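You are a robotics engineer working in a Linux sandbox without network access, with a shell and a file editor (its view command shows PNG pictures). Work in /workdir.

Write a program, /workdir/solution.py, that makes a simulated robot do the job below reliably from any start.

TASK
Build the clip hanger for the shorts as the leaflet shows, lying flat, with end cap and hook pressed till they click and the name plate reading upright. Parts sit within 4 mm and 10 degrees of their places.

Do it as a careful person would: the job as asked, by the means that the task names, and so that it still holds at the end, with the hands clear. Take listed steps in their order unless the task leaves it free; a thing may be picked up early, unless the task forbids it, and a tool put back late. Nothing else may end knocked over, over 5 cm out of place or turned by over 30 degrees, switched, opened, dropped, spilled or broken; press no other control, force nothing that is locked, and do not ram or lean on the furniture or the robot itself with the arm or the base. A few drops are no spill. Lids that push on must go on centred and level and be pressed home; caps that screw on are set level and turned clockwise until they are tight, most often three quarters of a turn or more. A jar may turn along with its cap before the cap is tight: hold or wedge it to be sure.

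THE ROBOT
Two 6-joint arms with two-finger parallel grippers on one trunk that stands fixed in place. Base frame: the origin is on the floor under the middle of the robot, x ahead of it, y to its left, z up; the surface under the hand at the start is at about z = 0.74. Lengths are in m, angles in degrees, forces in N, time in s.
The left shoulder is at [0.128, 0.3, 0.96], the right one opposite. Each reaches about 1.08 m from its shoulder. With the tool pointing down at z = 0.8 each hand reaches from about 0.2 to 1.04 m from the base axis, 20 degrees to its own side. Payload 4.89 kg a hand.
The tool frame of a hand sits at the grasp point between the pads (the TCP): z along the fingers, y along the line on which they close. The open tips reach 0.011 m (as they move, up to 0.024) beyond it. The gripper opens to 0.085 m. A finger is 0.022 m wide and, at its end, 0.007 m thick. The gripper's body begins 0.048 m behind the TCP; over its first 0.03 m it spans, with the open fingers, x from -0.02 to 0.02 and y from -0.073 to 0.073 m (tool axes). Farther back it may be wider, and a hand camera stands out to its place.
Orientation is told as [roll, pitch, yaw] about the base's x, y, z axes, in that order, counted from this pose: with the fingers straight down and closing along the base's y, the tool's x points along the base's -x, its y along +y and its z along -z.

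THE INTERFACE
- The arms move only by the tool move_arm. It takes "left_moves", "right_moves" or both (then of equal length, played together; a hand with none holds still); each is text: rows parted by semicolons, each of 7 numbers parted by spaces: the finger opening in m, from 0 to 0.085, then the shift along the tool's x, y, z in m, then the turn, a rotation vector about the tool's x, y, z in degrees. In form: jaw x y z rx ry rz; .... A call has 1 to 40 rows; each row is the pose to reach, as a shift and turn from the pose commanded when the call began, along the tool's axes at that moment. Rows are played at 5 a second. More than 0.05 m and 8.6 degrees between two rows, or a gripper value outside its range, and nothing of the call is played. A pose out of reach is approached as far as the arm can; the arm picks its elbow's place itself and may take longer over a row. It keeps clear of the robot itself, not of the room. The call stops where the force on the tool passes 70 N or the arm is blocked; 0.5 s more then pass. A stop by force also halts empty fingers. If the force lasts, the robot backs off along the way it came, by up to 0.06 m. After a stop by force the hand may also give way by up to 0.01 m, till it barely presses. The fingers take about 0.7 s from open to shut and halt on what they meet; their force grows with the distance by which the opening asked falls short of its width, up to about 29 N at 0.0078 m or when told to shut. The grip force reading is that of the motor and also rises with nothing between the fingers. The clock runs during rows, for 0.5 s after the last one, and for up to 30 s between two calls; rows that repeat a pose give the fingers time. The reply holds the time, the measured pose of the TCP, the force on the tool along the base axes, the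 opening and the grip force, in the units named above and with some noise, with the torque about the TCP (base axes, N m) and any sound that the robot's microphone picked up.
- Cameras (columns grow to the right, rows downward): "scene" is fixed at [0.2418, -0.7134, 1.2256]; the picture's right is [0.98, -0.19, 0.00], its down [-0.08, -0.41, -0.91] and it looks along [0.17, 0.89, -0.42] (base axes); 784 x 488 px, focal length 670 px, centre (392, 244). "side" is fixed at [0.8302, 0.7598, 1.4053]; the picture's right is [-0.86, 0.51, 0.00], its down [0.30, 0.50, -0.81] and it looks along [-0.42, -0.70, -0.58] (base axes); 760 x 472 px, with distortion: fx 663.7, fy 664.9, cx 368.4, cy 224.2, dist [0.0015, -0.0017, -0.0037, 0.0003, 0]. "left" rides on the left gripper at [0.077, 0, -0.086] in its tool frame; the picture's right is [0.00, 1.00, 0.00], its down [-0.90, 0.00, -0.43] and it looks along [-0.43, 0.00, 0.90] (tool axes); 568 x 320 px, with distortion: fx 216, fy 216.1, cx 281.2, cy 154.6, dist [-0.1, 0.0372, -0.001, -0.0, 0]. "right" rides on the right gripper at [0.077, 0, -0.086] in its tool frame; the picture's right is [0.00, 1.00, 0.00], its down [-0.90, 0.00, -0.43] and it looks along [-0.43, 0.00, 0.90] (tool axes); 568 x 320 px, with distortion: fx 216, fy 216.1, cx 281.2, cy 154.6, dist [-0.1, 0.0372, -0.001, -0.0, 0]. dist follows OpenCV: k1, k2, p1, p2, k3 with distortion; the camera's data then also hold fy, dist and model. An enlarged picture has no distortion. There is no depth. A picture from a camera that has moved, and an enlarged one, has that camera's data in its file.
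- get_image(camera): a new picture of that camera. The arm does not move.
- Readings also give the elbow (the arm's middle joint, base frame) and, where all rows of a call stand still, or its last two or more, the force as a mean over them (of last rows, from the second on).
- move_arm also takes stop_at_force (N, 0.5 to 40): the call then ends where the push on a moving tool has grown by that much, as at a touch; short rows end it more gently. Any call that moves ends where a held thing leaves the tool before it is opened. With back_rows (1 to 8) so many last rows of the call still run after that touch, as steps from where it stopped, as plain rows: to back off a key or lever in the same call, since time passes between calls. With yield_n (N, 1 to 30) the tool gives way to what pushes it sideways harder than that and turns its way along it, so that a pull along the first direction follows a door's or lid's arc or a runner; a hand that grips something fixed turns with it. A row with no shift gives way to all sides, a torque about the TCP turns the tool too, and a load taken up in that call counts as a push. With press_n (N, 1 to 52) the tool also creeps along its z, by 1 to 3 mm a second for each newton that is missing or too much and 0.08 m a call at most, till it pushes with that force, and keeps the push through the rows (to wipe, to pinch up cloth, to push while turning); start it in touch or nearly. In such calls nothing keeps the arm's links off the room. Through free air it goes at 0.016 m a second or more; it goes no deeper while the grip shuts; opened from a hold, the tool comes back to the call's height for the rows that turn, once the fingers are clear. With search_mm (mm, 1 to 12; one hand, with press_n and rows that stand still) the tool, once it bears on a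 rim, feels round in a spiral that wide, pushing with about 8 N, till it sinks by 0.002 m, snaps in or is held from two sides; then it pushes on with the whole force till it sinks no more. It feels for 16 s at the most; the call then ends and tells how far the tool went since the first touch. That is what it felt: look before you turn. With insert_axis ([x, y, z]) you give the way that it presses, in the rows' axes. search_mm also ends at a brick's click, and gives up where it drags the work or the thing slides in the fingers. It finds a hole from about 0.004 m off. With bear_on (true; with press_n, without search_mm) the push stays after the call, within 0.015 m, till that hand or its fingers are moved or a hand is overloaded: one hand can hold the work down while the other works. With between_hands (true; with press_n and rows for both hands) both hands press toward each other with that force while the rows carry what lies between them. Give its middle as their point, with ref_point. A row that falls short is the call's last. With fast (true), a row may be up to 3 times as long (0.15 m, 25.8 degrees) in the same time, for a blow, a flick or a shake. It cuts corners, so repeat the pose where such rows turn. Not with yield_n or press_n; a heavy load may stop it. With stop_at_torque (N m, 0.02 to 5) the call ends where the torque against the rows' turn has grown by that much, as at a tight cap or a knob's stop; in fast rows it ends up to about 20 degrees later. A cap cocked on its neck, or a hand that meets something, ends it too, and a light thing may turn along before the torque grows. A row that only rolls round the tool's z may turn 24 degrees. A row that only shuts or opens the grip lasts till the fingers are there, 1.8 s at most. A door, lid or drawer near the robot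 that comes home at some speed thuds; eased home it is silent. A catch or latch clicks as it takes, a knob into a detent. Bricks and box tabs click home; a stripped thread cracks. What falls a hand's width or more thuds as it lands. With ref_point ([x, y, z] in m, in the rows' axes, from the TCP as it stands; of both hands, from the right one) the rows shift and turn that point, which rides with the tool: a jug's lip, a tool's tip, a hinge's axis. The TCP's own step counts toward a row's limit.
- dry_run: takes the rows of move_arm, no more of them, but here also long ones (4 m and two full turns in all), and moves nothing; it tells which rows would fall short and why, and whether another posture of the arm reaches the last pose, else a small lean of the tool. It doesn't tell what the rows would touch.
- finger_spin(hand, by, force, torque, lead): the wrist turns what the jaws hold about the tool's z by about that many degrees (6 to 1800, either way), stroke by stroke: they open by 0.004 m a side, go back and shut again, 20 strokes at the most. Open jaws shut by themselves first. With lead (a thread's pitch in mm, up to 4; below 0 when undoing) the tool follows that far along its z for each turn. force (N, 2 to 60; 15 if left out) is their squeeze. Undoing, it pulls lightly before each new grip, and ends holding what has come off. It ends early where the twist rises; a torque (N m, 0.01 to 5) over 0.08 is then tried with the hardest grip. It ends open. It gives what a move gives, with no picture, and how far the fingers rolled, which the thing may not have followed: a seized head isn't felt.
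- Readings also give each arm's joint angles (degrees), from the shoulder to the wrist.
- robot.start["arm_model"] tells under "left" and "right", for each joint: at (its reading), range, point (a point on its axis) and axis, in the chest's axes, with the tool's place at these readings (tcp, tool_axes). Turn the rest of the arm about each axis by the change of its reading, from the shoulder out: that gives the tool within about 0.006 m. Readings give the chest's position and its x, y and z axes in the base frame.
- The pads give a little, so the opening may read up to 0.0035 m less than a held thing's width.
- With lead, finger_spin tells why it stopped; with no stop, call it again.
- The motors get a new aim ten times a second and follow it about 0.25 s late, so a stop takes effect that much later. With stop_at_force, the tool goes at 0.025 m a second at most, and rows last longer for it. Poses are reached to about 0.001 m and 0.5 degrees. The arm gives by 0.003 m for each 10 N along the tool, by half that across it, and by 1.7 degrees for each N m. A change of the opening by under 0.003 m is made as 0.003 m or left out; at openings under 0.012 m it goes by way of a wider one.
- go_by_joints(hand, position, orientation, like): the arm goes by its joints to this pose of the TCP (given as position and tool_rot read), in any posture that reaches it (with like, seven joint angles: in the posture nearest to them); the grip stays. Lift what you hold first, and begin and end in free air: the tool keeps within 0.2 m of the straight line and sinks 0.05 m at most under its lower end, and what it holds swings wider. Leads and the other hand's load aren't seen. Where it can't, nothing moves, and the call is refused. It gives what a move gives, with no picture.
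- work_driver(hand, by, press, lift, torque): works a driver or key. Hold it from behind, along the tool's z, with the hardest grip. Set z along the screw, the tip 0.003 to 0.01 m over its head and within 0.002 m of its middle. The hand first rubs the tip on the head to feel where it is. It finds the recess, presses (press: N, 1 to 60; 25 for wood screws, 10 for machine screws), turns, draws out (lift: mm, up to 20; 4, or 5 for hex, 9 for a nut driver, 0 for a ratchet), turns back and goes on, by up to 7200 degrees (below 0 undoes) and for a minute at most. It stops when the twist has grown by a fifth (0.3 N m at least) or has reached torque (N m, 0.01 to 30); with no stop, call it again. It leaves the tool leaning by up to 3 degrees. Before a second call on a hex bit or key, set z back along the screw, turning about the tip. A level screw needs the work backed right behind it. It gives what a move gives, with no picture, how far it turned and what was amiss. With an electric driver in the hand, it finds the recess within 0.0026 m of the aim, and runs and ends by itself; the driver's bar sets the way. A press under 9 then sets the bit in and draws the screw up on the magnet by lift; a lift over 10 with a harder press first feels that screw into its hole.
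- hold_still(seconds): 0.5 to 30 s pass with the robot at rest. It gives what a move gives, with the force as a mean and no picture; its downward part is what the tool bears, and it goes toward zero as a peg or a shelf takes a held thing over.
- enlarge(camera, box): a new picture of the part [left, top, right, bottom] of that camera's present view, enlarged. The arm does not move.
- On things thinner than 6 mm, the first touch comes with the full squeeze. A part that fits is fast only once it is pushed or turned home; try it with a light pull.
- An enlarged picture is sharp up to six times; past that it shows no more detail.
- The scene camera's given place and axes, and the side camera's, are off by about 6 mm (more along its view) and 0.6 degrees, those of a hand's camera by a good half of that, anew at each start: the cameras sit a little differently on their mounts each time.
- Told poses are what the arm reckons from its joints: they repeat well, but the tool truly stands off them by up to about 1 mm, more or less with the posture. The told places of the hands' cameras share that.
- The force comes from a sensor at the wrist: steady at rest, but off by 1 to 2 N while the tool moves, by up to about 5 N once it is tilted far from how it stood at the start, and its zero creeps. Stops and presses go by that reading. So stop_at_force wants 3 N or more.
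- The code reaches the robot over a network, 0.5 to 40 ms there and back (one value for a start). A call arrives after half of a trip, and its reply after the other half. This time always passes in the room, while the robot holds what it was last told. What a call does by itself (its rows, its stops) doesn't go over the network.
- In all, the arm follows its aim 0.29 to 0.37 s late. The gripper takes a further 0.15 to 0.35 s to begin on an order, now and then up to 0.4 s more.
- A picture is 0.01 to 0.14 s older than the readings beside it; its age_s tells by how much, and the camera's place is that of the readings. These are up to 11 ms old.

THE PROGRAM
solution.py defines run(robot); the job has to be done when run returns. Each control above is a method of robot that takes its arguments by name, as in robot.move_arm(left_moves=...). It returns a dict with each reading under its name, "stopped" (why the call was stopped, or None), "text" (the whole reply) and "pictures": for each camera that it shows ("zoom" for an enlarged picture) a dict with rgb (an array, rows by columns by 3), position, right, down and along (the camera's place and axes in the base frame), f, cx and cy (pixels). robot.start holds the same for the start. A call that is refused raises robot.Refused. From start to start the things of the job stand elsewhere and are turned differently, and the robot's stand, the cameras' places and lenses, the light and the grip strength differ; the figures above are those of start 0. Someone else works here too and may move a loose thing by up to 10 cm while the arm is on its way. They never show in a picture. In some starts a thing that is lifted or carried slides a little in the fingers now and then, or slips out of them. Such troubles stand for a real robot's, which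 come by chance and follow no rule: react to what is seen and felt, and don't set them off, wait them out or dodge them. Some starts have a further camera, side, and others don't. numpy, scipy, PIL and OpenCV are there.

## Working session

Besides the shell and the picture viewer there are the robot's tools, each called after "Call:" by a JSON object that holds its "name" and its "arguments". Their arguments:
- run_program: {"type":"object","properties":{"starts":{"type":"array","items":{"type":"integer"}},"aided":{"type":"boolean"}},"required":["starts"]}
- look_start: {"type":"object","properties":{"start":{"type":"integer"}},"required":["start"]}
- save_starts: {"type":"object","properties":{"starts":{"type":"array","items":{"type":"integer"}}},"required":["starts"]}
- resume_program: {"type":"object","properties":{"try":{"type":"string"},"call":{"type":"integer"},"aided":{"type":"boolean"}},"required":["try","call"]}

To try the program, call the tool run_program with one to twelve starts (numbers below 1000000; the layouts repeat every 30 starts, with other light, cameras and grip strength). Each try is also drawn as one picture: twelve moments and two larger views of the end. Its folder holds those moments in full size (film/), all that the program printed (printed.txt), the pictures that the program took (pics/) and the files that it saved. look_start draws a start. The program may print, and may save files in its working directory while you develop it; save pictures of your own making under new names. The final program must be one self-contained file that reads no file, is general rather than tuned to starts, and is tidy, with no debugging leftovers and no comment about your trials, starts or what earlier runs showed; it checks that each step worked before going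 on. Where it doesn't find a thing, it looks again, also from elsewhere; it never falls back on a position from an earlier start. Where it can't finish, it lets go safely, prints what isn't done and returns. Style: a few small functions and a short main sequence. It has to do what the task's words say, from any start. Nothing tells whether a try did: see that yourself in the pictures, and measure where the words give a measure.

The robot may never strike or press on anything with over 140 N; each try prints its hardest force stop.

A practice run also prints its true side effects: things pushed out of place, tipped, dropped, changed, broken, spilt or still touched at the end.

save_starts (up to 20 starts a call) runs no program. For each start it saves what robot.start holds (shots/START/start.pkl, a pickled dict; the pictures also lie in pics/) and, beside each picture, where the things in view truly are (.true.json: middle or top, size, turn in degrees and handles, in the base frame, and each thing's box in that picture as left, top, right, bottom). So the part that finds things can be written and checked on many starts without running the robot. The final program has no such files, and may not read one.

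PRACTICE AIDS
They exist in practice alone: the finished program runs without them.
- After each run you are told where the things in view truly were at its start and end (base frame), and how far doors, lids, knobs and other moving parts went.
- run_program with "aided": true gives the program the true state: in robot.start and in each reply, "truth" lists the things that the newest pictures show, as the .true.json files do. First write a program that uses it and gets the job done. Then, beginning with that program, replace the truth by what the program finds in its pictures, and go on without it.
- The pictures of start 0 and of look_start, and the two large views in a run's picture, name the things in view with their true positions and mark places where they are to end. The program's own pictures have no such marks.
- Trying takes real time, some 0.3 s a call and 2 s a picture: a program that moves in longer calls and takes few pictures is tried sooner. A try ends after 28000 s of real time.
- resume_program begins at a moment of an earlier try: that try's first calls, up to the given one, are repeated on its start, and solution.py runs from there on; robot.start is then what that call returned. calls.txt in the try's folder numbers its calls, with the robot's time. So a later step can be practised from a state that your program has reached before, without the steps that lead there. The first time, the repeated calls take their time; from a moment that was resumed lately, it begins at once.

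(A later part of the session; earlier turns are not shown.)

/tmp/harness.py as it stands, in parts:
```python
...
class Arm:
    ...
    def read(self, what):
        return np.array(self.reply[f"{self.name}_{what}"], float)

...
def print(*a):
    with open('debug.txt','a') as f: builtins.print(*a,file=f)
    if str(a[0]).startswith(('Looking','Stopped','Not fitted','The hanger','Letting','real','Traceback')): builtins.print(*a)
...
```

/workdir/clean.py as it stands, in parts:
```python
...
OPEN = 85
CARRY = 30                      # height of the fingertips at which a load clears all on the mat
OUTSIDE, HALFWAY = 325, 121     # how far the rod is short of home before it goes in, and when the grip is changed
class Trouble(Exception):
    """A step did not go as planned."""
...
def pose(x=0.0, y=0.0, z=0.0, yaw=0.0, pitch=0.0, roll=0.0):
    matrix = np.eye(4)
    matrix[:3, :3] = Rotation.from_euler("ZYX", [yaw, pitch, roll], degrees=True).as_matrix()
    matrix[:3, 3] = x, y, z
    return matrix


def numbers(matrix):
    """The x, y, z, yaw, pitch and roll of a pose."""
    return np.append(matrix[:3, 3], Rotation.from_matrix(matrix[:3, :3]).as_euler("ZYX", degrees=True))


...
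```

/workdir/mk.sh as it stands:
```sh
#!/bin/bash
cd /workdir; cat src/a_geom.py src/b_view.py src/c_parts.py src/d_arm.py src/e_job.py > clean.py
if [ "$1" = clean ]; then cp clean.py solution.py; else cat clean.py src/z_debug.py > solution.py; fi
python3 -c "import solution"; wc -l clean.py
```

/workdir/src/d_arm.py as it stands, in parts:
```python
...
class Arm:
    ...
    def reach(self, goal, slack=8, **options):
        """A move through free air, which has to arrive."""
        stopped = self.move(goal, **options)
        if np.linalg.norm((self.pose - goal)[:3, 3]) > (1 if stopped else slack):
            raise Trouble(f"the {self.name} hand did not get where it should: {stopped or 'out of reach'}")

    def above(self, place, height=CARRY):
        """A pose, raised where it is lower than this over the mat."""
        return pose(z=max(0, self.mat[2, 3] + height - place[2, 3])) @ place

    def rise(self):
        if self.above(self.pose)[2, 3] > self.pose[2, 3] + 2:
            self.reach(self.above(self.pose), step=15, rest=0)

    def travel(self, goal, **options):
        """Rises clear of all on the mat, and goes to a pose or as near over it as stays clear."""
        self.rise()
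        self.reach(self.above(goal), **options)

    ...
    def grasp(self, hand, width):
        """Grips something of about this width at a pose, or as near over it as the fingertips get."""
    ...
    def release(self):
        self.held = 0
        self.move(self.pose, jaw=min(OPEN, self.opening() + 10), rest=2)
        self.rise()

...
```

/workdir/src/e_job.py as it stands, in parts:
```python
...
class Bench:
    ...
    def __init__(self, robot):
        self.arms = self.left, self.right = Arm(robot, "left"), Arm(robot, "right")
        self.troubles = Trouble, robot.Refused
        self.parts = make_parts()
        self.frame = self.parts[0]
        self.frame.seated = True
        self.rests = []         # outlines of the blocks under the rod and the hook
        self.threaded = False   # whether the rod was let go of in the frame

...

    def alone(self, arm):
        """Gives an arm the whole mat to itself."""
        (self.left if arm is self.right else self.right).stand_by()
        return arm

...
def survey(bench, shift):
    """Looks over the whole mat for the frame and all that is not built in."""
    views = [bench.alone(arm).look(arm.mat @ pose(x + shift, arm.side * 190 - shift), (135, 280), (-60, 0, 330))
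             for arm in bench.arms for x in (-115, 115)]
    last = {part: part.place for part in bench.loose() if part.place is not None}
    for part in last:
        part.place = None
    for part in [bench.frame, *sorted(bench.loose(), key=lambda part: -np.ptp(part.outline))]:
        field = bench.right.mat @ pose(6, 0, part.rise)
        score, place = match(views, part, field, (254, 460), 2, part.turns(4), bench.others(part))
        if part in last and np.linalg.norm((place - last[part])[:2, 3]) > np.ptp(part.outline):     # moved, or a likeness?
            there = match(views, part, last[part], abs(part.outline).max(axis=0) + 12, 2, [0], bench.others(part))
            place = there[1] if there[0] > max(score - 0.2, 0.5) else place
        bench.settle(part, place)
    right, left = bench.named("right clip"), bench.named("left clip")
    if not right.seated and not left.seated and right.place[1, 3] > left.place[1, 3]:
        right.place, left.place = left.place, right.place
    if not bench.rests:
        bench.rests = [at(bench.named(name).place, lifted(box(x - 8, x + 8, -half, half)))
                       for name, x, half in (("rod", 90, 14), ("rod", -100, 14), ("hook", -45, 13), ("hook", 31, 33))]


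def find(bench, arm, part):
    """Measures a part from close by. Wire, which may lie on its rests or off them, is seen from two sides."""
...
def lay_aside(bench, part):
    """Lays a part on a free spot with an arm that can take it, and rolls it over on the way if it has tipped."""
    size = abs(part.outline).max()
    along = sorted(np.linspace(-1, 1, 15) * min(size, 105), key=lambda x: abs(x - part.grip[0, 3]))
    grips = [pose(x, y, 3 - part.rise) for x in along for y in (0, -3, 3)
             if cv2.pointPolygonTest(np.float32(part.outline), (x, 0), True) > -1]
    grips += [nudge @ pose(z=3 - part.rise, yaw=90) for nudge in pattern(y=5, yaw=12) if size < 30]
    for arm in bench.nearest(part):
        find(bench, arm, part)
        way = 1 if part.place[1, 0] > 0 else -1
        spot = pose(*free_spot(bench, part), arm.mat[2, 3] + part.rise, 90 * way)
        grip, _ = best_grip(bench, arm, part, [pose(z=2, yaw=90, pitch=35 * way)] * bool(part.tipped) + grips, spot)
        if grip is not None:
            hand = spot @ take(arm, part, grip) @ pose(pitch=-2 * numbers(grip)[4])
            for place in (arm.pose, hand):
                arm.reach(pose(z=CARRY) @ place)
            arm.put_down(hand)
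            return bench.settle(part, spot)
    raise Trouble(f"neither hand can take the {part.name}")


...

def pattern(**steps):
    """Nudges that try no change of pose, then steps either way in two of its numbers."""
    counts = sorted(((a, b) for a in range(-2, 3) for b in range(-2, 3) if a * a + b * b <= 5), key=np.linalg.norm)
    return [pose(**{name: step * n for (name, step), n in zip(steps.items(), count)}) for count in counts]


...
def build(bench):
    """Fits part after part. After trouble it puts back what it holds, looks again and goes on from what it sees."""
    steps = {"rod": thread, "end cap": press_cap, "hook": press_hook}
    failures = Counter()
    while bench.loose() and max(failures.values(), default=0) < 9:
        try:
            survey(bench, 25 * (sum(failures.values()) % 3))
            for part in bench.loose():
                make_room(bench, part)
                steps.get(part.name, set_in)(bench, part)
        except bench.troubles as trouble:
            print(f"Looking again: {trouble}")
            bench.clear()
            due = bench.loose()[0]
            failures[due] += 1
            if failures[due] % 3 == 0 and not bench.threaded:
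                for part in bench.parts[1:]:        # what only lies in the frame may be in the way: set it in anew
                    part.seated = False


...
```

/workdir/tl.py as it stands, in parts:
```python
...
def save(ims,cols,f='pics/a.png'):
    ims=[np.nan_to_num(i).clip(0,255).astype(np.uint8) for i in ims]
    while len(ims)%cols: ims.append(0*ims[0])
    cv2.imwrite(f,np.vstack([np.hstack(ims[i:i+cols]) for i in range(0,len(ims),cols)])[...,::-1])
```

```bash
cd /workdir; grep -v "   survey" runs/042_start216/debug.txt | cut -c1-250 | sed -n '10,90p'
```

```text
      t97 right [449.6 -70.4 747.9  90.    0.   -0. ] err [-0.02  0.02  0.8   0.03  0.1   0.  ] F [ 0.3 -0.6 -0.1] T [0.07 0.02 0.01] w 15.1  
  find sleeve (right) pic 19 sc 0.93 ag 1.00 [449.5 -69.7 753.3  90.   -0.    0. ] 1.00 | true [450. -70. 754.] yaw 172.0 tilt 90 z [746. 762.] | seat err [0.1 0.1 0. ]
set_in right clip t=104/60
  find frame (right) pic 20 sc 0.86 ag 1.00 [489.9 -69.9 753.3  -0.   -0.   -0. ] 0.86 | true [490. -70. 754.] yaw -90.0 tilt 90 z [746. 762.] | seat err 
  find right clip (right) pic 21 sc 0.97 ag 0.84 [ 594.4 -258.7  753.3   63.7   -0.    -0. ] 0.96 | true [ 595. -259.  754.] yaw -26.0 tilt 0 z [746. 762.] | seat err 
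      t114 right [ 586.9 -274.   748.3   63.7   -0.    -0. ] err [-0.34 -0.29 -0.05 -0.07 -0.2   0.1 ] F [ 0.3 -0.8  0.4] T [0.12 0.03 0.03] w 31.6  
      t116 right [ 586.9 -274.   748.3   63.7   -0.    -0. ] err [-0.34 -0.29 -0.05 -0.07 -0.2   0.1 ] F [ 0.4 -0.8  0.4] T [0.12 0.04 0.01] w 22.0  
DROP right clip at 0.71 [ 467.1 -214.7  775.3   17.2    0.1    0. ]
      t125 right [ 422.5 -192.9  755.3   -0.    -0.    -0. ] err [-0.05  0.03  3.6   0.03  0.1  -0.3 ] F [ 0.2 -0.7  1.4] T [ 0.14 -0.02  0.03] w 22.0  stopped in row 5 (right hand): the force on the tool changed by as muc
      t128 right [ 421.7 -192.9  755.3   -0.    -0.    -0. ] err [-0.27  0.34  3.8   0.03 -0.1   0.2 ] F [ 0.4 -0.5  1.2] T [0.08 0.02 0.01] w 22.0  stopped in row 3 (right hand): the force on the tool changed by as muc
      t132 right [ 422.5 -193.7  755.3   -0.    -0.    -0. ] err [-0.51 -0.06  3.7   0.03  0.    0.2 ] F [ 0.1 -0.3  1.1] T [ 0.1  -0.03  0.02] w 22.0  stopped in row 3 (right hand): the force on the tool changed by as muc
      t135 right [ 422.5 -192.1  755.3   -0.    -0.    -0. ] err [ 0.09 -0.    3.8   0.03  0.    0.1 ] F [ 0.2 -0.8  1.1] T [0.13 0.   0.01] w 22.0  stopped in row 3 (right hand): the force on the tool changed by as muc
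      t138 right [ 423.3 -192.9  755.3   -0.    -0.    -0. ] err [-0.01 -0.2   3.6   0.03  0.    0.1 ] F [ 0.  -0.6  0.1] T [ 0.09 -0.02  0.02] w 22.0  stopped in row 3 (right hand): the force on the tool changed by as muc
      t142 right [ 421.7 -193.7  755.3   -0.    -0.    -0. ] err [-0.31  0.2   3.7   0.03  0.    0.1 ] F [ 0.5 -0.3  0.6] T [0.08 0.01 0.02] w 22.0  stopped in row 3 (right hand): the force on the tool changed by as muc
      t145 right [ 421.7 -192.1  755.3   -0.    -0.    -0. ] err [0.39 0.4  3.6  0.03 0.   0.1 ] F [-0.2 -0.4  1.2] T [ 0.08 -0.06  0.02] w 22.0  stopped in row 3 (right hand): the force on the tool changed by as muc
      t148 right [ 423.3 -193.7  755.3   -0.    -0.    -0. ] err [-0.11  0.1   3.8   0.03  0.    0.1 ] F [-0.2 -0.6  0.2] T [ 0.08 -0.01  0.02] w 22.0  stopped in row 3 (right hand): the force on the tool changed by as muc
      t151 right [ 423.3 -192.1  755.3   -0.    -0.    -0. ] err [-0.51  0.14  3.8   0.03  0.    0.2 ] F [-0.1 -0.1  0.7] T [ 0.06 -0.06  0.01] w 22.0  stopped in row 3 (right hand): the force on the tool changed by as muc
      t154 right [ 420.9 -192.9  755.3   -0.    -0.    -0. ] err [ 0.29 -0.2   3.9   0.03  0.    0.1 ] F [ 0.3 -0.4  0.8] T [0.11 0.   0.  ] w 22.0  stopped in row 3 (right hand): the force on the tool changed by as muc
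      t158 right [ 422.5 -194.5  755.3   -0.    -0.    -0. ] err [0.49 0.3  3.7  0.03 0.   0.1 ] F [ 0.1 -0.7  0.5] T [0.08 0.04 0.03] w 22.0  stopped in row 3 (right hand): the force on the tool changed by as muc
      t161 right [ 422.5 -191.3  755.3   -0.    -0.    -0. ] err [-0.71 -0.3   3.6   0.03  0.    0.1 ] F [ 0.4 -1.   0.8] T [ 0.15 -0.03  0.01] w 22.0  stopped in row 3 (right hand): the force on the tool changed by as muc
      t164 right [ 424.1 -192.9  755.3   -0.    -0.    -0. ] err [0.09 0.24 3.7  0.03 0.   0.2 ] F [-0.1 -0.6  0.9] T [ 0.12 -0.06  0.01] w 22.0  stopped in row 3 (right hand): the force on the tool changed by as muc
      t168 right [ 420.9 -193.7  755.3   -0.    -0.    -0. ] err [-0.81 -0.56  3.7   0.03  0.    0.2 ] F [ 0.4 -1.1  0.1] T [0.17 0.07 0.03] w 22.0  stopped in row 3 (right hand): the force on the tool changed by as muc
      t171 right [ 420.9 -192.1  755.3   -0.    -0.    -0. ] err [-0.11 -0.26  3.7   0.03  0.    0.2 ] F [ 0.2 -0.5  0.8] T [ 0.1  -0.02  0.  ] w 22.0  stopped in row 3 (right hand): the force on the tool changed by as muc
      t174 right [ 421.7 -194.5  755.3   -0.    -0.    -0. ] err [0.19 0.04 3.6  0.03 0.   0.2 ] F [ 0.5 -0.4  0.6] T [0.13 0.   0.01] w 22.0  stopped in row 3 (right hand): the force on the tool changed by as muc
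      t177 right [ 421.7 -191.3  755.3   -0.    -0.    -0. ] err [-0.21  0.14  3.6   0.03  0.    0.2 ] F [ 0.3 -1.2  0.3] T [ 0.18 -0.03  0.01] w 22.0  stopped in row 3 (right hand): the force on the tool changed by as muc
      t181 right [ 423.3 -194.5  755.3   -0.    -0.    -0. ] err [-0.31  0.54  3.6   0.03  0.    0.2 ] F [ 0.1 -0.7  0.6] T [ 0.14 -0.03  0.01] w 22.0  stopped in row 3 (right hand): the force on the tool changed by as muc
      t184 right [ 423.3 -191.3  755.3   -0.    -0.    -0. ] err [-0.01 -0.06  3.5   0.03  0.    0.2 ] F [ 0.2 -0.8  1.2] T [0.16 0.01 0.01] w 22.0  stopped in row 3 (right hand): the force on the tool changed by as muc
      t187 right [ 424.1 -193.7  755.3   -0.    -0.    -0. ] err [-0.71 -0.06  3.8   0.03  0.    0.2 ] F [-0.1 -0.7  0.3] T [ 0.11 -0.03  0.01] w 22.0  stopped in row 3 (right hand): the force on the tool changed by as muc
      t190 right [ 424.1 -192.1  755.3   -0.    -0.    -0. ] err [-0.01 -0.06  3.5   0.03  0.    0.2 ] F [ 0.4 -0.5  0.9] T [ 0.12 -0.01  0.01] w 22.0  stopped in row 3 (right hand): the force on the tool changed by as muc
Looking again: the part does not go in
      t197 right [ 586.9 -274.1  756.3   63.6   -0.1    0. ] err [ 0.04  0.03  2.57 -0.05  0.16 -0.13] F [-0.2 -0.7  1. ] T [ 0.12 -0.03  0.02] w 22.0  stopped in row 5 (right hand): the force on the tool changed by as muc
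survey  t=203/60
set_in right clip t=216/212
  find frame (right) pic 26 sc 0.86 ag 1.00 [489.7 -70.4 753.3   0.1  -0.   -0. ] 0.95 | true [490. -71. 754.] yaw -90.0 tilt 90 z [746. 762.] | seat err 
  find right clip (right) pic 27 sc 0.97 ag 0.85 [ 596.5 -255.   753.3   63.6   -0.    -0. ] 0.99 | true [ 596. -255.  754.] yaw -26.0 tilt 0 z [746. 762.] | seat err 
      t234 right [ 588.9 -270.2  748.3   63.6   -0.    -0. ] err [ 0.57  0.21  0.25 -0.09  0.2  -0.1 ] F [ 0.6 -0.7  0.5] T [0.09 0.08 0.02] w 31.9  
      t236 right [ 588.9 -270.2  748.3   63.6   -0.    -0. ] err [ 0.57  0.21  0.35 -0.09  0.2  -0.1 ] F [ 0.6 -0.9  0.5] T [0.12 0.06 0.02] w 22.0  
   AUDIT t240 right [ 423.6 -193.5  775.3    0.1   -0.    -0. ] err [ 0.7 -1.   1.8 -0.1 -0.5  0.3] F [ 2.9 -1.9  5.4] T [ 0.1   0.02 -0.02] {'rest': 2} travel/reach | 't: 239.9\nleft_position: [0.4203, 0.5001, 1.0243]\nleft_tool_rot: [0.1, 0.2, 0.3]
   AUDIT t241 right [ 424.3 -194.5  777.1    0.1   -0.    -0. ] err [-0.4  0.2  0.3  0.2  0.1 -0.1] F [ 3.2 -2.5  5.5] T [ 0.11 -0.07 -0.04] {} feel_in/reach | 't: 241.0\nleft_position: [0.4203, 0.5001, 1.0243]\nleft_tool_rot: [0.2, 0.2, 0.3]\nleft_f
      t242 right [ 423.6 -193.5  755.7    0.1   -0.    -0. ] err [-0.68 -0.82 21.2   0.36  0.5  -0.1 ] F [ 0.8 -0.4  0.1] T [0.07 0.1  0.01] w 22.0  stopped in row 3 (right hand): the force on the tool changed by as muc
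      t245 right [ 422.8 -193.5  755.7    0.1   -0.    -0. ] err [ 1.17 -1.36 20.8  -0.24 -0.1  -0.2 ] F [ 0.9 -0.4  1.2] T [ 0.09 -0.03  0.  ] w 22.0  stopped in row 3 (right hand): the force on the tool changed by as muc
      t248 right [ 423.6 -194.3  755.7    0.1   -0.    -0. ] err [ 0.75 -1.21 20.6   0.26  0.2   0.4 ] F [ 0.7 -0.4  1.7] T [0.08 0.01 0.01] w 22.0  stopped in row 3 (right hand): the force on the tool changed by as muc
      t252 right [ 423.6 -192.7  755.7    0.1   -0.    -0. ] err [ 0.58 -0.4  21.1  -0.24 -0.1  -0.3 ] F [ 0.7 -0.8  1.3] T [0.11 0.   0.  ] w 22.0  stopped in row 3 (right hand): the force on the tool changed by as muc
      t255 right [ 424.4 -193.5  755.7    0.1   -0.    -0. ] err [ 1.56 -0.8  20.5   0.26 -0.3   0.2 ] F [ 0.8 -0.3  1.3] T [ 0.04 -0.04 -0.01] w 22.0  stopped in row 3 (right hand): the force on the tool changed by as muc
      t258 right [ 422.8 -194.3  755.7    0.1   -0.    -0. ] err [ 0.26 -1.21 20.8  -0.24  0.4  -0.1 ] F [ 1.1 -0.6  1.2] T [ 0.08  0.02 -0.01] w 22.0  stopped in row 3 (right hand): the force on the tool changed by as muc
      t261 right [ 422.8 -192.7  755.7    0.1   -0.    -0. ] err [ 1.36 -0.93 20.9   0.26 -0.3   0.1 ] F [ 0.7 -0.5  1.4] T [ 0.1  -0.04  0.01] w 22.0  stopped in row 3 (right hand): the force on the tool changed by as muc
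      t265 right [ 424.4 -194.3  755.7    0.1   -0.    -0. ] err [ 0.03 -1.   20.7  -0.24  0.   -0.3 ] F [ 0.6 -0.8  1.5] T [ 0.1  -0.03  0.  ] w 22.0  stopped in row 3 (right hand): the force on the tool changed by as muc
      t268 right [ 424.4 -192.7  755.7    0.1   -0.    -0. ] err [ 0.95 -0.75 20.7   0.16  0.2   0.3 ] F [ 0.6 -0.6  1.5] T [ 0.06 -0.07  0.  ] w 22.0  stopped in row 3 (right hand): the force on the tool changed by as muc
      t271 right [ 422.  -193.5  755.7    0.1   -0.    -0. ] err [ 1.12 -0.93 20.9   0.16 -0.2   0.1 ] F [ 0.9 -0.4  1.4] T [ 0.06 -0.02 -0.01] w 22.0  stopped in row 3 (right hand): the force on the tool changed by as muc
      t274 right [ 423.6 -195.1  755.7    0.1   -0.    -0. ] err [ 0.83 -1.3  20.4  -0.34  0.   -0.3 ] F [ 0.6 -0.3  2. ] T [0.09 0.01 0.02] w 22.0  stopped in row 3 (right hand): the force on the tool changed by as muc
      t277 right [ 423.6 -191.9  755.7    0.1   -0.    -0. ] err [ 1.02 -0.53 21.    0.16 -0.2   0.1 ] F [ 0.7 -1.   1.2] T [ 0.14 -0.03  0.01] w 22.0  stopped in row 3 (right hand): the force on the tool changed by as muc
      t281 right [ 425.2 -193.5  755.7    0.1   -0.    -0. ] err [ 0.82 -1.22 20.5   0.16  0.5  -0.1 ] F [ 1.  -0.5  1.2] T [0.06 0.01 0.01] w 22.0  stopped in row 3 (right hand): the force on the tool changed by as muc
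      t284 right [ 422.  -194.3  755.7    0.1   -0.    -0. ] err [ 1.22 -0.93 20.8  -0.34 -0.2   0.1 ] F [ 0.7 -1.2  0.9] T [ 0.17 -0.03  0.03] w 22.0  stopped in row 3 (right hand): the force on the tool changed by as muc
      t287 right [ 422.  -192.7  755.7    0.1   -0.    -0. ] err [ 0.72 -1.33 21.2   0.16 -0.2   0.1 ] F [ 0.7 -1.   1.2] T [ 0.12 -0.03 -0.01] w 22.0  stopped in row 3 (right hand): the force on the tool changed by as muc
      t290 right [ 422.8 -195.1  755.7    0.1   -0.    -0. ] err [ 1.01 -0.73 20.6   0.16 -0.2   0.1 ] F [ 0.5 -0.4  1.1] T [ 0.07 -0.06  0.  ] w 22.0  stopped in row 3 (right hand): the force on the tool changed by as muc
      t294 right [ 422.8 -191.9  755.7    0.1   -0.    -0. ] err [ 0.49 -1.04 21.4  -0.34  0.1  -0.4 ] F [ 0.5 -0.6  1.3] T [ 0.09 -0.06  0.  ] w 22.0  stopped in row 3 (right hand): the force on the tool changed by as muc
      t297 right [ 424.4 -195.1  755.7    0.1   -0.    -0. ] err [ 0.56 -0.55 20.4   0.16  0.4   0.3 ] F [ 0.6 -0.6  2.2] T [ 0.05 -0.04  0.  ] w 22.0  stopped in row 3 (right hand): the force on the tool changed by as muc
      t300 right [ 424.4 -191.9  755.7    0.1   -0.    -0. ] err [ 1.4  -0.88 20.7   0.16 -0.4   0.  ] F [ 0.9 -0.5  1.4] T [ 0.06 -0.04  0.01] w 22.0  stopped in row 3 (right hand): the force on the tool changed by as muc
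      t303 right [ 425.2 -194.3  755.7    0.1   -0.    -0. ] err [ 0.7  -1.36 20.2  -0.34  0.3  -0.2 ] F [ 0.7 -0.1  1.3] T [ 0.03 -0.01  0.01] w 22.0  stopped in row 3 (right hand): the force on the tool changed by as muc
      t306 right [ 425.2 -192.7  755.7    0.1   -0.    -0. ] err [ 0.69 -0.7  20.7   0.16  0.1   0.2 ] F [ 1.1 -0.6  1.5] T [0.08 0.01 0.  ] w 22.0  stopped in row 3 (right hand): the force on the tool changed by as muc
Looking again: the part does not go in
      t312 right [ 589.  -270.   756.5   63.6    0.1   -0. ] err [-0.39 -0.12 17.55  0.14 -0.06 -0.47] F [ 0.4 -0.5  0.2] T [0.07 0.04 0.  ] w 22.0  stopped in row 3 (right hand): the force on the tool changed by as muc
survey  t=317/212
set_in right clip t=330/326
  find frame (right) pic 32 sc 0.88 ag 1.00 [489.8 -51.7 753.3 -25.1  -0.    0. ] 0.64 | true [490. -52. 754.] yaw -115.0 tilt 90 z [746. 762.] | seat err 
  find right clip (right) pic 33 sc 0.97 ag 0.85 [ 594.5 -258.5  753.3   63.4   -0.    -0. ] 0.98 | true [ 594. -259.  754.] yaw -27.0 tilt 0 z [746. 762.] | seat err 
      t353 right [ 586.9 -273.7  748.3   63.4   -0.    -0. ] err [ 0.24  0.26 -0.15 -0.21  0.    0.1 ] F [ 0.4 -0.4  0.6] T [0.08 0.05 0.01] w 32.5  
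      t355 right [ 586.9 -273.7  748.3   63.4   -0.    -0. ] err [ 0.24  0.26 -0.15 -0.21  0.    0.1 ] F [ 0.  -0.3  0.7] T [0.05 0.01 0.02] w 22.0  
      t362 right [ 377.1 -134.7  755.2  -25.1   -0.     0. ] err [ 0.16 -0.94 11.2   0.23  0.   -0.1 ] F [ 0.6 -0.7  0.3] T [0.11 0.07 0.01] w 22.0  stopped in row 4 (right hand): the force on the tool changed by as muc
      t365 right [ 376.4 -134.4  755.2  -25.1   -0.     0. ] err [ 0.18  0.01 11.   -0.27  0.   -0.1 ] F [ 0.  -0.4 -0.1] T [0.07 0.01 0.  ] w 22.0  stopped in row 3 (right hand): the force on the tool changed by as muc
      t368 right [ 376.8 -135.4  755.2  -25.1   -0.     0. ] err [ 0.24 -0.38  8.9   0.13  0.    0.3 ] F [ 0.2 -0.6  0. ] T [0.08 0.02 0.02] w 22.0  stopped in row 3 (right hand): the force on the tool changed by as muc
      t372 right [ 377.5 -134.   755.2  -25.1   -0.     0. ] err [ 0.61  0.17  8.1   0.13 -0.1  -0.2 ] F [ 0.4 -0.1  1. ] T [0.08 0.01 0.02] w 22.0  stopped in row 3 (right hand): the force on the tool changed by as muc
      t375 right [ 377.9 -135.1  755.2  -25.1   -0.     0. ] err [-0.18 -0.38  7.9  -0.27  0.    0.2 ] F [ 0.2 -0.6  0.1] T [ 0.09  0.01 -0.01] w 22.0  stopped in row 3 (right hand): the force on the tool changed by as muc
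      t378 right [ 376.1 -135.1  755.2  -25.1   -0.     0. ] err [-0.28  0.29  7.4   0.23  0.   -0.3 ] F [ 0.  -0.6 -0.1] T [0.09 0.01 0.01] w 22.0  stopped in row 3 (right hand): the force on the tool changed by as muc
      t381 right [ 376.8 -133.7  755.2  -25.1   -0.     0. ] err [-0.34  0.07  7.1  -0.27 -0.1   0.2 ] F [ 0.7 -0.7  0.9] T [0.11 0.03 0.01] w 22.0  stopped in row 3 (right hand): the force on the tool changed by as muc
      t385 right [ 377.5 -135.8  755.2  -25.1   -0.     0. ] err [-0.06 -0.3   6.6   0.23  0.    0.2 ] F [-0.2 -0.7  1. ] T [0.12 0.06 0.01] w 22.0  stopped in row 3 (right hand): the force on the tool changed by as muc
      t388 right [ 378.2 -134.3  755.2  -25.1   -0.     0. ] err [-0.01  0.11  6.    0.23  0.    0.2 ] F [ 0.1 -0.6  0.6] T [ 0.11 -0.04  0.03] w 22.0  stopped in row 3 (right hand): the force on the tool changed by as muc
      t391 right [ 375.7 -134.   755.2  -25.1   -0.     0. ] err [-0.76  0.32  5.2   0.23  0.    0.2 ] F [ 0.5 -0.9 -0.3] T [0.14 0.05 0.02] w 22.0  stopped in row 3 (right hand): the force on the tool changed by as muc
      t394 right [ 376.5 -136.2  755.2  -25.1   -0.     0. ] err [-0.22 -0.19  5.3   0.13 -0.1   0.2 ] F [0.4 0.  1. ] T [0.08 0.01 0.03] w 22.0  stopped in row 3 (right hand): the force on the tool changed by as muc
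      t398 right [ 377.8 -133.3  755.2  -25.1   -0.     0. ] err [-0.28 -0.44  4.8   0.13 -0.1   0.2 ] F [ 0.3 -0.9  1.2] T [ 0.15 -0.01  0.03] w 22.0  stopped in row 3 (right hand): the force on the tool changed by as muc
      t401 right [ 378.6 -135.4  755.2  -25.1   -0.     0. ] err [-0.03  0.04  5.    0.13 -0.1   0.2 ] F [ 0.5 -0.3  1.3] T [0.08 0.03 0.03] w 22.0  stopped in row 3 (right hand): the force on the tool changed by as muc
```

View /workdir/runs/042_start216/film.png

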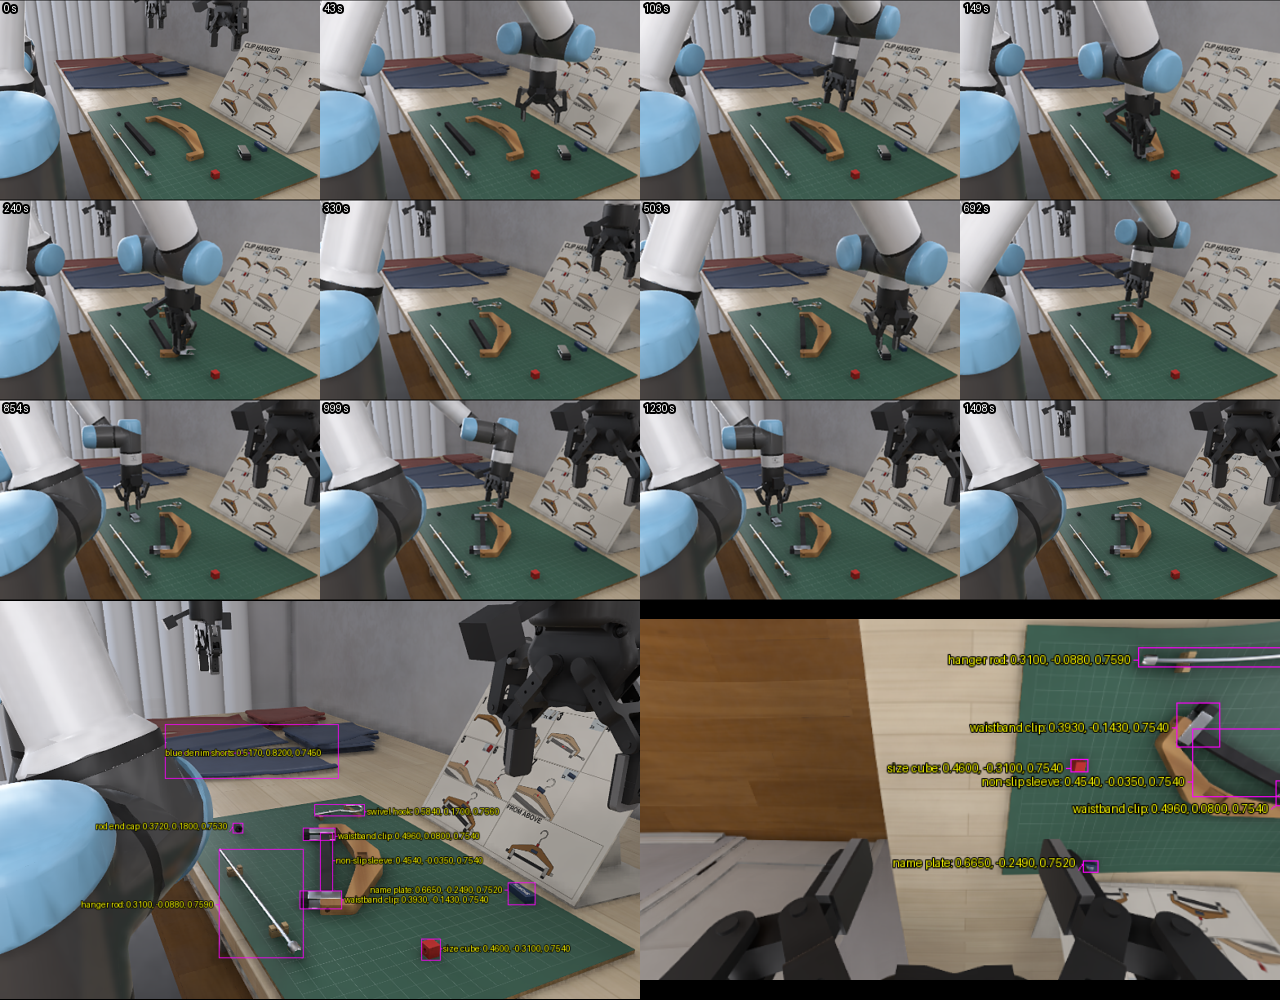

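```bash
cd /workdir; ls runs/042_start216/film/; python3 -c "
from PIL import Image
import glob
f=sorted(glob.glob('runs/042_start216/film/*'))
print(f)
ims=[Image.open(x) for x in f]
a=[i for i,x in enumerate(f)]
W=Image.new('RGB',(1400,700))
for k,i in enumerate((3,4)):
    im=ims[i]; print(im.size)
    w,h=im.size
    W.paste(im.crop((int(w*.40),int(h*.55),int(w*.40)+int(h*.35),int(h*.9))).resize((700,700),Image.LANCZOS),(700*k,0))
W.save('/tmp/a.png')
"; grep -v "   survey" runs/042_start216/debug.txt | cut -c1-250 | grep -n -B4 "out of reach" | sed -n '1,30p'
```

```text
00_0s.png
01_43s.png
02_106s.png
03_149s.png
04_240s.png
05_330s.png
06_503s.png
07_692s.png
08_854s.png
09_999s.png
10_1230s.png
11_1408s.png
['runs/042_start216/film/00_0s.png', 'runs/042_start216/film/01_43s.png', 'runs/042_start216/film/02_106s.png', 'runs/042_start216/film/03_149s.png', 'runs/042_start216/film/04_240s.png', 'runs/042_start216/film/05_330s.png', 'runs/042_start216/film/06_503s.png', 'runs/042_start216/film/07_692s.png', 'runs/042_start216/film/08_854s.png', 'runs/042_start216/film/09_999s.png', 'runs/042_start216/film/10_1230s.png', 'runs/042_start216/film/11_1408s.png']
(640, 400)
(640, 400)
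132-  find rod (right) pic 51 sc 0.82 ag 0.89 [311.8 -89.7 758.3  90.    0.    0. ] 0.83 [311.7 -88.7 758.8  90.    0.2   0. ] 0.87 | true [312. -89. 759.] yaw -180.0 tilt 90 z [752. 766.] | seat err 
133-      t581 right [ 311.8 -136.7  752.8   90.     0.     0. ] err [ 0.29 -0.19 -0.25 -0.12 -0.   -0.2 ] F [ 0.1 -0.4  0.5] T [0.06 0.01 0.02] w 22.3  
134-      t582 right [ 311.8 -136.7  752.8   90.     0.     0. ] err [ 0.29 -0.29 -0.35 -0.12 -0.   -0.2 ] F [ 0.  -0.5  0.5] T [ 0.12 -0.01  0.05] w 5.5  
135-   AUDIT t586 right [ 295.5 -375.6  775.3   65.1   -0.    -0. ] err [60.2 22.6  0.4  6.8  0.3  0.1] F [ 0.5  0.3 -1. ] T [-0.06  0.06  0.02] {} travel/reach | 't: 585.8\nleft_position: [0.4195, 0.5001, 1.0236]\nleft_tool_rot: [-0.2, 0.1, -0.1]\nleft_
136:Looking again: the right hand did not get where it should: out of reach
--
145-  find rod (right) pic 61 sc 0.83 ag 0.89 [312.1 -89.5 758.3  90.    0.    0. ] 0.81 [312.1 -88.2 759.2  89.9   0.1  -0. ] 0.86 | true [312. -89. 759.] yaw -180.0 tilt 90 z [752. 766.] | seat err 
146-      t643 right [ 312.  -136.5  752.8   90.     0.     0. ] err [ 0.04  0.08  0.15  0.03 -0.    0.1 ] F [ 0.2 -0.3  0.5] T [0.04 0.04 0.02] w 21.5  
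147-      t645 right [ 312.  -136.5  752.8   90.     0.     0. ] err [ 0.04  0.08  0.15  0.03 -0.    0.1 ] F [-0.3 -0.7  2. ] T [-0.15 -0.01  0.02] w 5.5  
148-   AUDIT t649 right [ 295.7 -376.   775.3   65.1   -0.    -0. ] err [63.  23.7  0.5  7.  -0.1 -0.1] F [ 0.6 -0.2 -0.8] T [0.02 0.08 0.02] {} travel/reach | 't: 649.1\nleft_position: [0.4202, 0.5, 1.024]\nleft_tool_rot: [0.1, 0.2, -0.1]\nleft_force: [
149:Looking again: the right hand did not get where it should: out of reach
--
158-  find rod (right) pic 71 sc 0.80 ag 0.90 [311.4 -89.9 758.3  90.1   0.    0. ] 0.84 [311.4 -88.7 759.2  90.    0.1   0. ] 0.86 | true [312. -90. 759.] yaw -180.0 tilt 90 z [752. 766.] | seat err 
159-      t704 right [ 311.5 -136.9  752.8   90.1    0.     0. ] err [-0.12 -0.21 -0.05 -0.1  -0.2   0.3 ] F [ 0.4 -0.7  0.1] T [0.1  0.04 0.03] w 22.3  
160-      t705 right [ 311.5 -136.9  752.8   90.1    0.     0. ] err [-0.2  -0.32 -0.05 -0.1  -0.   -0.2 ] F [ 0.2 -0.9  0.2] T [0.14 0.   0.03] w 5.5  
161-   AUDIT t709 right [ 295.4 -375.8  775.3   65.1   -0.    -0. ] err [61.1 22.4 -0.   6.9 -0.   0.1] F [ 0.  -0.4 -0.9] T [ 0.03 -0.01  0.02] {} travel/reach | 't: 708.6\nleft_position: [0.4198, 0.4997, 1.0234]\nleft_tool_rot: [-0.1, 0.0, -0.1]\nleft_
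162:Looking again: the right hand did not get where it should: out of reach
--
207-  find rod (right) pic 92 sc 0.83 ag 0.85 [310.7 -89.1 758.3  90.2   0.    0. ] 0.80 [310.6 -88.4 758.7  90.2   0.1  -0. ] 0.83 | true [311. -89. 759.] yaw -180.0 tilt 90 z [752. 766.] | seat err 
208-      t902 right [ 310.8 -136.1  752.8   90.2    0.     0. ] err [ 0.11 -0.02 -0.05 -0.1   0.1  -0.1 ] F [ 0.4 -0.6  0. ] T [0.08 0.04 0.01] w 21.5  
209-      t904 right [ 310.8 -136.1  752.8   90.2    0.     0. ] err [ 0.11 -0.02 -0.05 -0.1   0.1  -0.1 ] F [ 0.4 -0.7 -0.1] T [0.07 0.04 0.01] w 5.5  
210-   AUDIT t907 right [ 295.1 -375.4  775.3   65.    -0.    -0. ] err [61.5 24.4  0.1  6.9  0.2  0.1] F [ 0.1 -0.3 -0.7] T [0.02 0.03 0.01] {} travel/reach | 't: 907.3\nleft_position: [0.4201, 0.4997, 1.0239]\nleft_tool_rot: [-0.2, 0.2, -0.1]\nleft_for
211:Looking again: the right hand did not get where it should: out of reach
--
235-  find rod (right) pic 113 sc 0.75 ag 0.91 [310.5 -88.9 758.3  90.3   0.    0. ] 0.77 [310.5 -87.2 759.5  90.2   0.2   0. ] 0.85 | true [311. -89. 759.] yaw -180.0 tilt 90 z [752. 766.] | seat err 
236-      t1026 right [ 310.7 -135.9  752.8   90.3    0.     0. ] err [-0.06 -0.12 -0.45  0.01  0.2  -0.1 ] F [ 0.1 -0.6  0.3] T [0.08 0.01 0.02] w 22.0  
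237-      t1028 right [ 310.7 -135.9  752.8   90.3    0.     0. ] err [-0.16 -0.12 -0.45  0.01  0.2  -0.1 ] F [-0.4 -0.9  1.1] T [0.23 0.01 0.05] w 5.5  
238-   AUDIT t1031 right [ 295.2 -375.5  775.3   65.1   -0.    -0. ] err [62.7 24.2 -0.6  6.8 -0.1  0.2] F [ 0.6 -0.3 -0.6] T [0.02 0.08 0.02] {} travel/reach | 't: 1031.2\nleft_position: [0.4197, 0.4999, 1.0241]\nleft_tool_rot: [-0.1, 0.2, 0.1]\nleft_fo
239:Looking again: the right hand did not get where it should: out of reach
--
```

View /tmp/a.png

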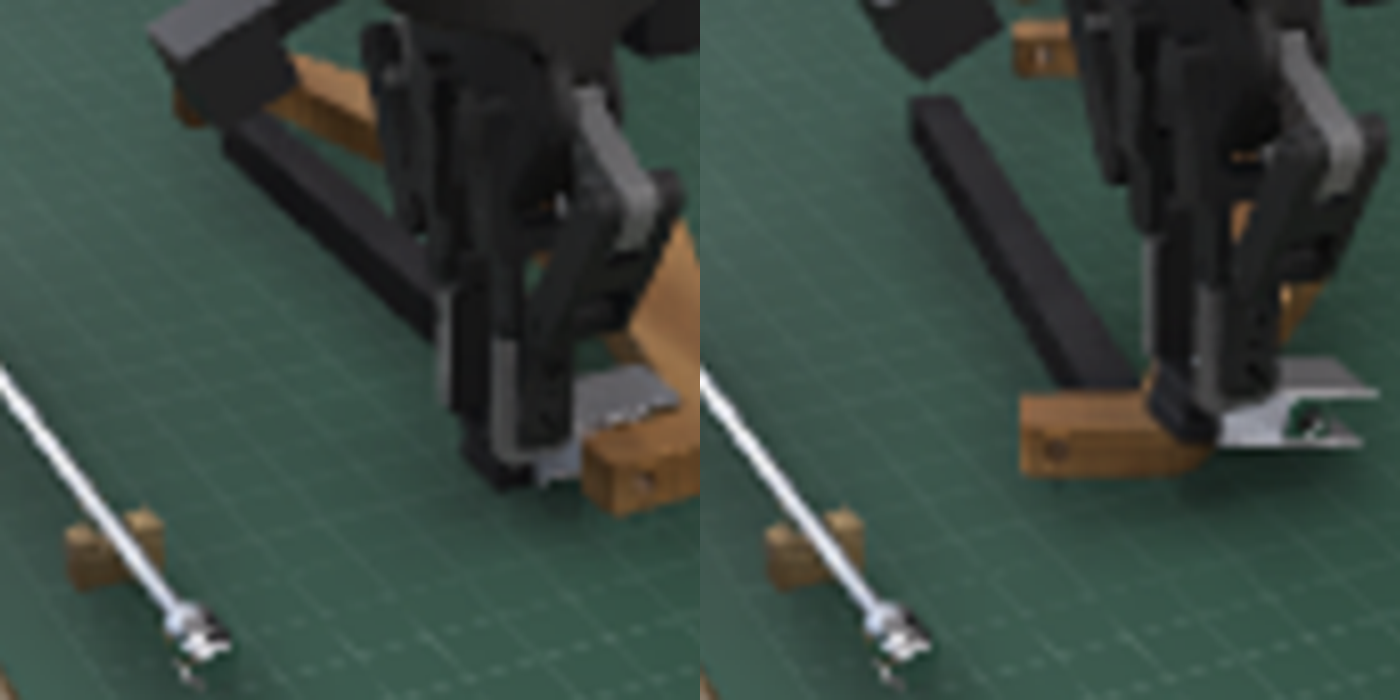

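```bash
cd /workdir; python3 - <<'E'
import glob,re,numpy as np
n=0
for f in sorted(glob.glob('runs/0[23-4]*/debug.txt')):
    L=open(f).read().split('\n')
    fr=[re.search(r'true \[(.*?)\] yaw (\S+)',l) for l in L if l.startswith('  find frame')]
    fr=[(np.array(m.group(1).split(),float),float(m.group(2))) for m in fr if m]
    if len(fr)<3: continue
    n+=1
    d=max(np.linalg.norm((p-fr[0][0])[:2]) for p,_ in fr); a=max(abs(y-fr[0][1]) for _,y in fr)
    if d>6 or a>2: print(f,round(d),a)
print(n)
E
echo; grep -c "does not go in" runs/0[23-4]*/printed.txt | grep -v ":0"; echo; grep -l "AUDIT" runs/03[0-8]*/debug.txt runs/042*/debug.txt | wc -l; grep "AUDIT" runs/03[0-8]*/debug.txt runs/042*/debug.txt | grep "travel/reach" | awk '{print}' | python3 -c "
import sys,re,numpy as np
for l in sys.stdin:
    F=np.array(re.search(r' F \[(.*?)\]',l).group(1).split(),float)
    if np.linalg.norm(F)>4: print(l[:210])
"
```

```text
runs/021_start13/debug.txt 27 3.0
runs/026_start2/debug.txt 7 0.0
runs/028_start33/debug.txt 29 9.0
runs/029_start47/debug.txt 16 1.0
runs/033_start123/debug.txt 422 4.0
runs/042_start216/debug.txt 18 25.0
165

runs/021_start13/printed.txt:3
runs/021_start2/printed.txt:1
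runs/024_start17/printed.txt:1
runs/027_start4/printed.txt:2
runs/028_start46/printed.txt:2
runs/028_start49/printed.txt:2
runs/029_start36/printed.txt:1
runs/029_start47/printed.txt:1
runs/033_start123/printed.txt:1
runs/036_start184/printed.txt:1
runs/038_start217/printed.txt:3
runs/038_start220/printed.txt:2
runs/038_start222/printed.txt:3
runs/038_start224/printed.txt:1
runs/042_start216/printed.txt:3

25
runs/042_start216/debug.txt:   AUDIT t240 right [ 423.6 -193.5  775.3    0.1   -0.    -0. ] err [ 0.7 -1.   1.8 -0.1 -0.5  0.3] F [ 2.9 -1.9  5.4] T [ 0.1   0.02 -0.02] {'rest': 2} travel/reach | 't: 239.9\nlef
```

```bash
cd /workdir; python3 - <<'E'
import glob,re,numpy as np
from collections import defaultdict
D=defaultdict(list)
for f in sorted(glob.glob('runs/03[0-8]*/debug.txt')+glob.glob('runs/042*/debug.txt')):
    L=open(f).read().split('\n'); step=None; drop=False
    for i,l in enumerate(L):
        if l.startswith(('set_in','thread','press','lay_aside','survey')): step=l.split(' t=')[0]; drop=False
        if l.startswith('DROP'): drop=True
        if step and step.startswith('set_in') and l.startswith('  find') and 'seat err [' in l and L[i-1].startswith('      t') and not drop:
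            e=np.array(re.search(r'err \[(.*?)\]',L[i-1]).group(1).split(),float)
            D[step].append((round(e[2],1),f[5:17]))
for k,v in D.items(): print(k,len(v),'median',np.median([a for a,_ in v]),sorted(v)[::-1][:8])
E
```

```text
set_in sleeve 109 median 0.6 [(np.float64(2.2), '035_start150'), (np.float64(1.9), '032_start96/'), (np.float64(1.6), '038_start223'), (np.float64(1.6), '037_start182'), (np.float64(1.6), '035_start155'), (np.float64(1.5), '042_start210'), (np.float64(1.5), '033_start131'), (np.float64(1.4), '038_start226')]
set_in right clip 96 median 0.5 [(np.float64(6.6), '030_start61/'), (np.float64(6.4), '033_start121'), (np.float64(6.3), '037_start181'), (np.float64(5.9), '038_start211'), (np.float64(5.6), '035_start151'), (np.float64(5.4), '036_start181'), (np.float64(4.3), '032_start94/'), (np.float64(3.9), '037_start195')]
set_in left clip 96 median 0.6 [(np.float64(7.0), '037_start186'), (np.float64(6.5), '036_start195'), (np.float64(6.5), '032_start105'), (np.float64(6.4), '035_start165'), (np.float64(6.4), '030_start75/'), (np.float64(6.2), '032_start135'), (np.float64(6.0), '037_start195'), (np.float64(5.4), '033_start127')]
set_in cube 86 median 0.3 [(np.float64(2.4), '035_start151'), (np.float64(1.9), '038_start210'), (np.float64(1.9), '035_start165'), (np.float64(1.9), '033_start133'), (np.float64(1.2), '030_start63/'), (np.float64(1.0), '033_start134'), (np.float64(0.8), '042_start213'), (np.float64(0.8), '030_start78/')]
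set_in name plate 79 median 0.5 [(np.float64(3.1), '036_start195'), (np.float64(2.7), '038_start210'), (np.float64(2.5), '038_start223'), (np.float64(1.7), '035_start150'), (np.float64(1.4), '038_start211'), (np.float64(1.3), '035_start152'), (np.float64(1.2), '035_start165'), (np.float64(1.0), '037_start186')]
```

```bash
cd /workdir; mkdir -p old/v42; cp src/*.py old/v42/; python3 - <<'E'
def sub(p,a,b):
    s=open(p).read(); assert s.count(a)==1,(p,a); open(p,'w').write(s.replace(a,b))
sub('src/a_geom.py','CARRY = 30                      # height of the fingertips at which a load clears all on the mat','CARRY = 40                      # height of the fingertips at which a load clears all on the mat, even if it slides')
sub('src/d_arm.py','''    def rise(self):
        if self.above(self.pose)[2, 3] > self.pose[2, 3] + 2:
            self.reach(self.above(self.pose), step=15, rest=0)
''','''    def rise(self):
        """Lifts the hand clear of all on the mat; where the robot's body is in the way, outward as well."""
        goal = self.above(self.pose)
        if self.pose[2, 3] < goal[2, 3] - 2:
            self.reach(goal, slack=np.inf, step=15, rest=0)
        if self.pose[2, 3] < goal[2, 3] - 8:
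            self.reach(pose(40) @ goal, step=15)
''')
sub('src/e_job.py','''            for place in (arm.pose, hand):
                arm.reach(pose(z=CARRY) @ place)
''','''            arm.travel(pose(z=CARRY) @ hand)
''')
sub('src/e_job.py','''        self.rests = []         # outlines of the blocks under the rod and the hook
''','''        self.first = None       # pose at which the frame was first seen
        self.rests = []         # outlines of the blocks under the rod and the hook
''')
sub('src/e_job.py','''    if not bench.rests:
        bench.rests =''','''    if bench.first is None:
        bench.first = bench.frame.place
        bench.rests =''')
sub('src/e_job.py','''    def alone(self, arm):
''','''    def start_over(self):
        """Counts what only lies in the frame as loose again."""
        for part in self.parts[1:]:
            part.seated = False

    def alone(self, arm):
''')
sub('src/e_job.py','''def pattern(**steps):
''','''def straighten(bench):
    """Slides the frame back to where it first lay, if it was pushed so far that the rod's way into it is elsewhere."""
    arm, frame, grip = bench.right, bench.frame, pose(29, 0, -5, 90)
    if not bench.threaded and np.linalg.norm((frame.place - bench.first) @ [-40, -375, 0, 1]) > 40:
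        find(bench, arm, frame)
        arm.grasp(frame.place @ grip, 42)
        arm.origin = bench.first @ grip
        bench.start_over()
        arm.reach(arm.origin, step=5)
        arm.release()
        raise Trouble("the frame had been pushed askew")


def pattern(**steps):
''')
sub('src/e_job.py','''            survey(bench, 25 * (sum(failures.values()) % 3))
''','''            survey(bench, 25 * (sum(failures.values()) % 3))
            straighten(bench)
''')
sub('src/e_job.py','''                for part in bench.parts[1:]:        # what only lies in the frame may be in the way: set it in anew
                    part.seated = False
''','''                bench.start_over()
''')
E
cat > src/t_frame.py <<'E'

# ---- practice harness: pushes the frame askew before the right clip, the left clip or the rod
_make_room=make_room
ST={}
def make_room(bench,part):
    if part.name==ST.get('when'):
        ST['when']=None
        arm=bench.alone(bench.right); g=pose(29,0,-5,90)
        find(bench,arm,bench.frame)
        arm.grasp(bench.frame.place@g,42)
        arm.reach(bench.frame.place@ST['by']@g,step=5); arm.release()
        builtins.print('pushed frame',part.name,numbers(ST['by']))
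        raise Trouble('harness')
    _make_room(bench,part)
_run3=run
def run(robot):
    T={t['name']:t for t in robot.start['truth']}
    c=np.round(np.array(T['name plate']['centre'][:2])*1000) if 'name plate' in T else np.array([1,1])
    rng=np.random.default_rng([7,*np.abs(c).astype(int)])
    ST['when']=rng.choice(['right clip','left clip','rod'])
    ST['by']=pose(rng.uniform(-5,15),rng.uniform(-20,20),yaw=rng.choice([-1,-1,1])*rng.uniform(10,25))
    _run3(robot)
E
./mk.sh; cat clean.py src/z_debug.py src/t_drop.py src/t_frame.py > solution.py; python3 -c "import solution"; grep -n CARRY clean.py
```

```text
968 clean.py
24:CARRY = 40                      # height of the fingertips at which a load clears all on the mat, even if it slides
446:    def above(self, place, height=CARRY):
752:            arm.travel(pose(z=CARRY) @ hand)
```

```bash
cd /workdir; grep -n "above(" clean.py; python3 - <<'E'
def sub(p,a,b):
    s=open(p).read(); assert s.count(a)==1,(p,a); open(p,'w').write(s.replace(a,b))
sub('src/d_arm.py','''    def above(self, place, height=CARRY):
        """A pose, raised where it is lower than this over the mat."""
        return pose(z=max(0, self.mat[2, 3] + height - place[2, 3])) @ place
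''','''    def above(self, place):
        """A pose, raised where it is too low to carry a load over the mat."""
        return pose(z=max(0, self.mat[2, 3] + CARRY - place[2, 3])) @ place
''')
E
./mk.sh; cat clean.py src/z_debug.py src/t_drop.py src/t_frame.py > solution.py; python3 -c "import solution"
```

```text
416:        route = self.path(self.above(goal), 40)[::-4][::-1] + [goal]
446:    def above(self, place, height=CARRY):
452:        goal = self.above(self.pose)
461:        self.reach(self.above(goal), **options)
524:        if self.move(self.above(hand), jaw=OPEN, rest=2):
968 clean.py
```

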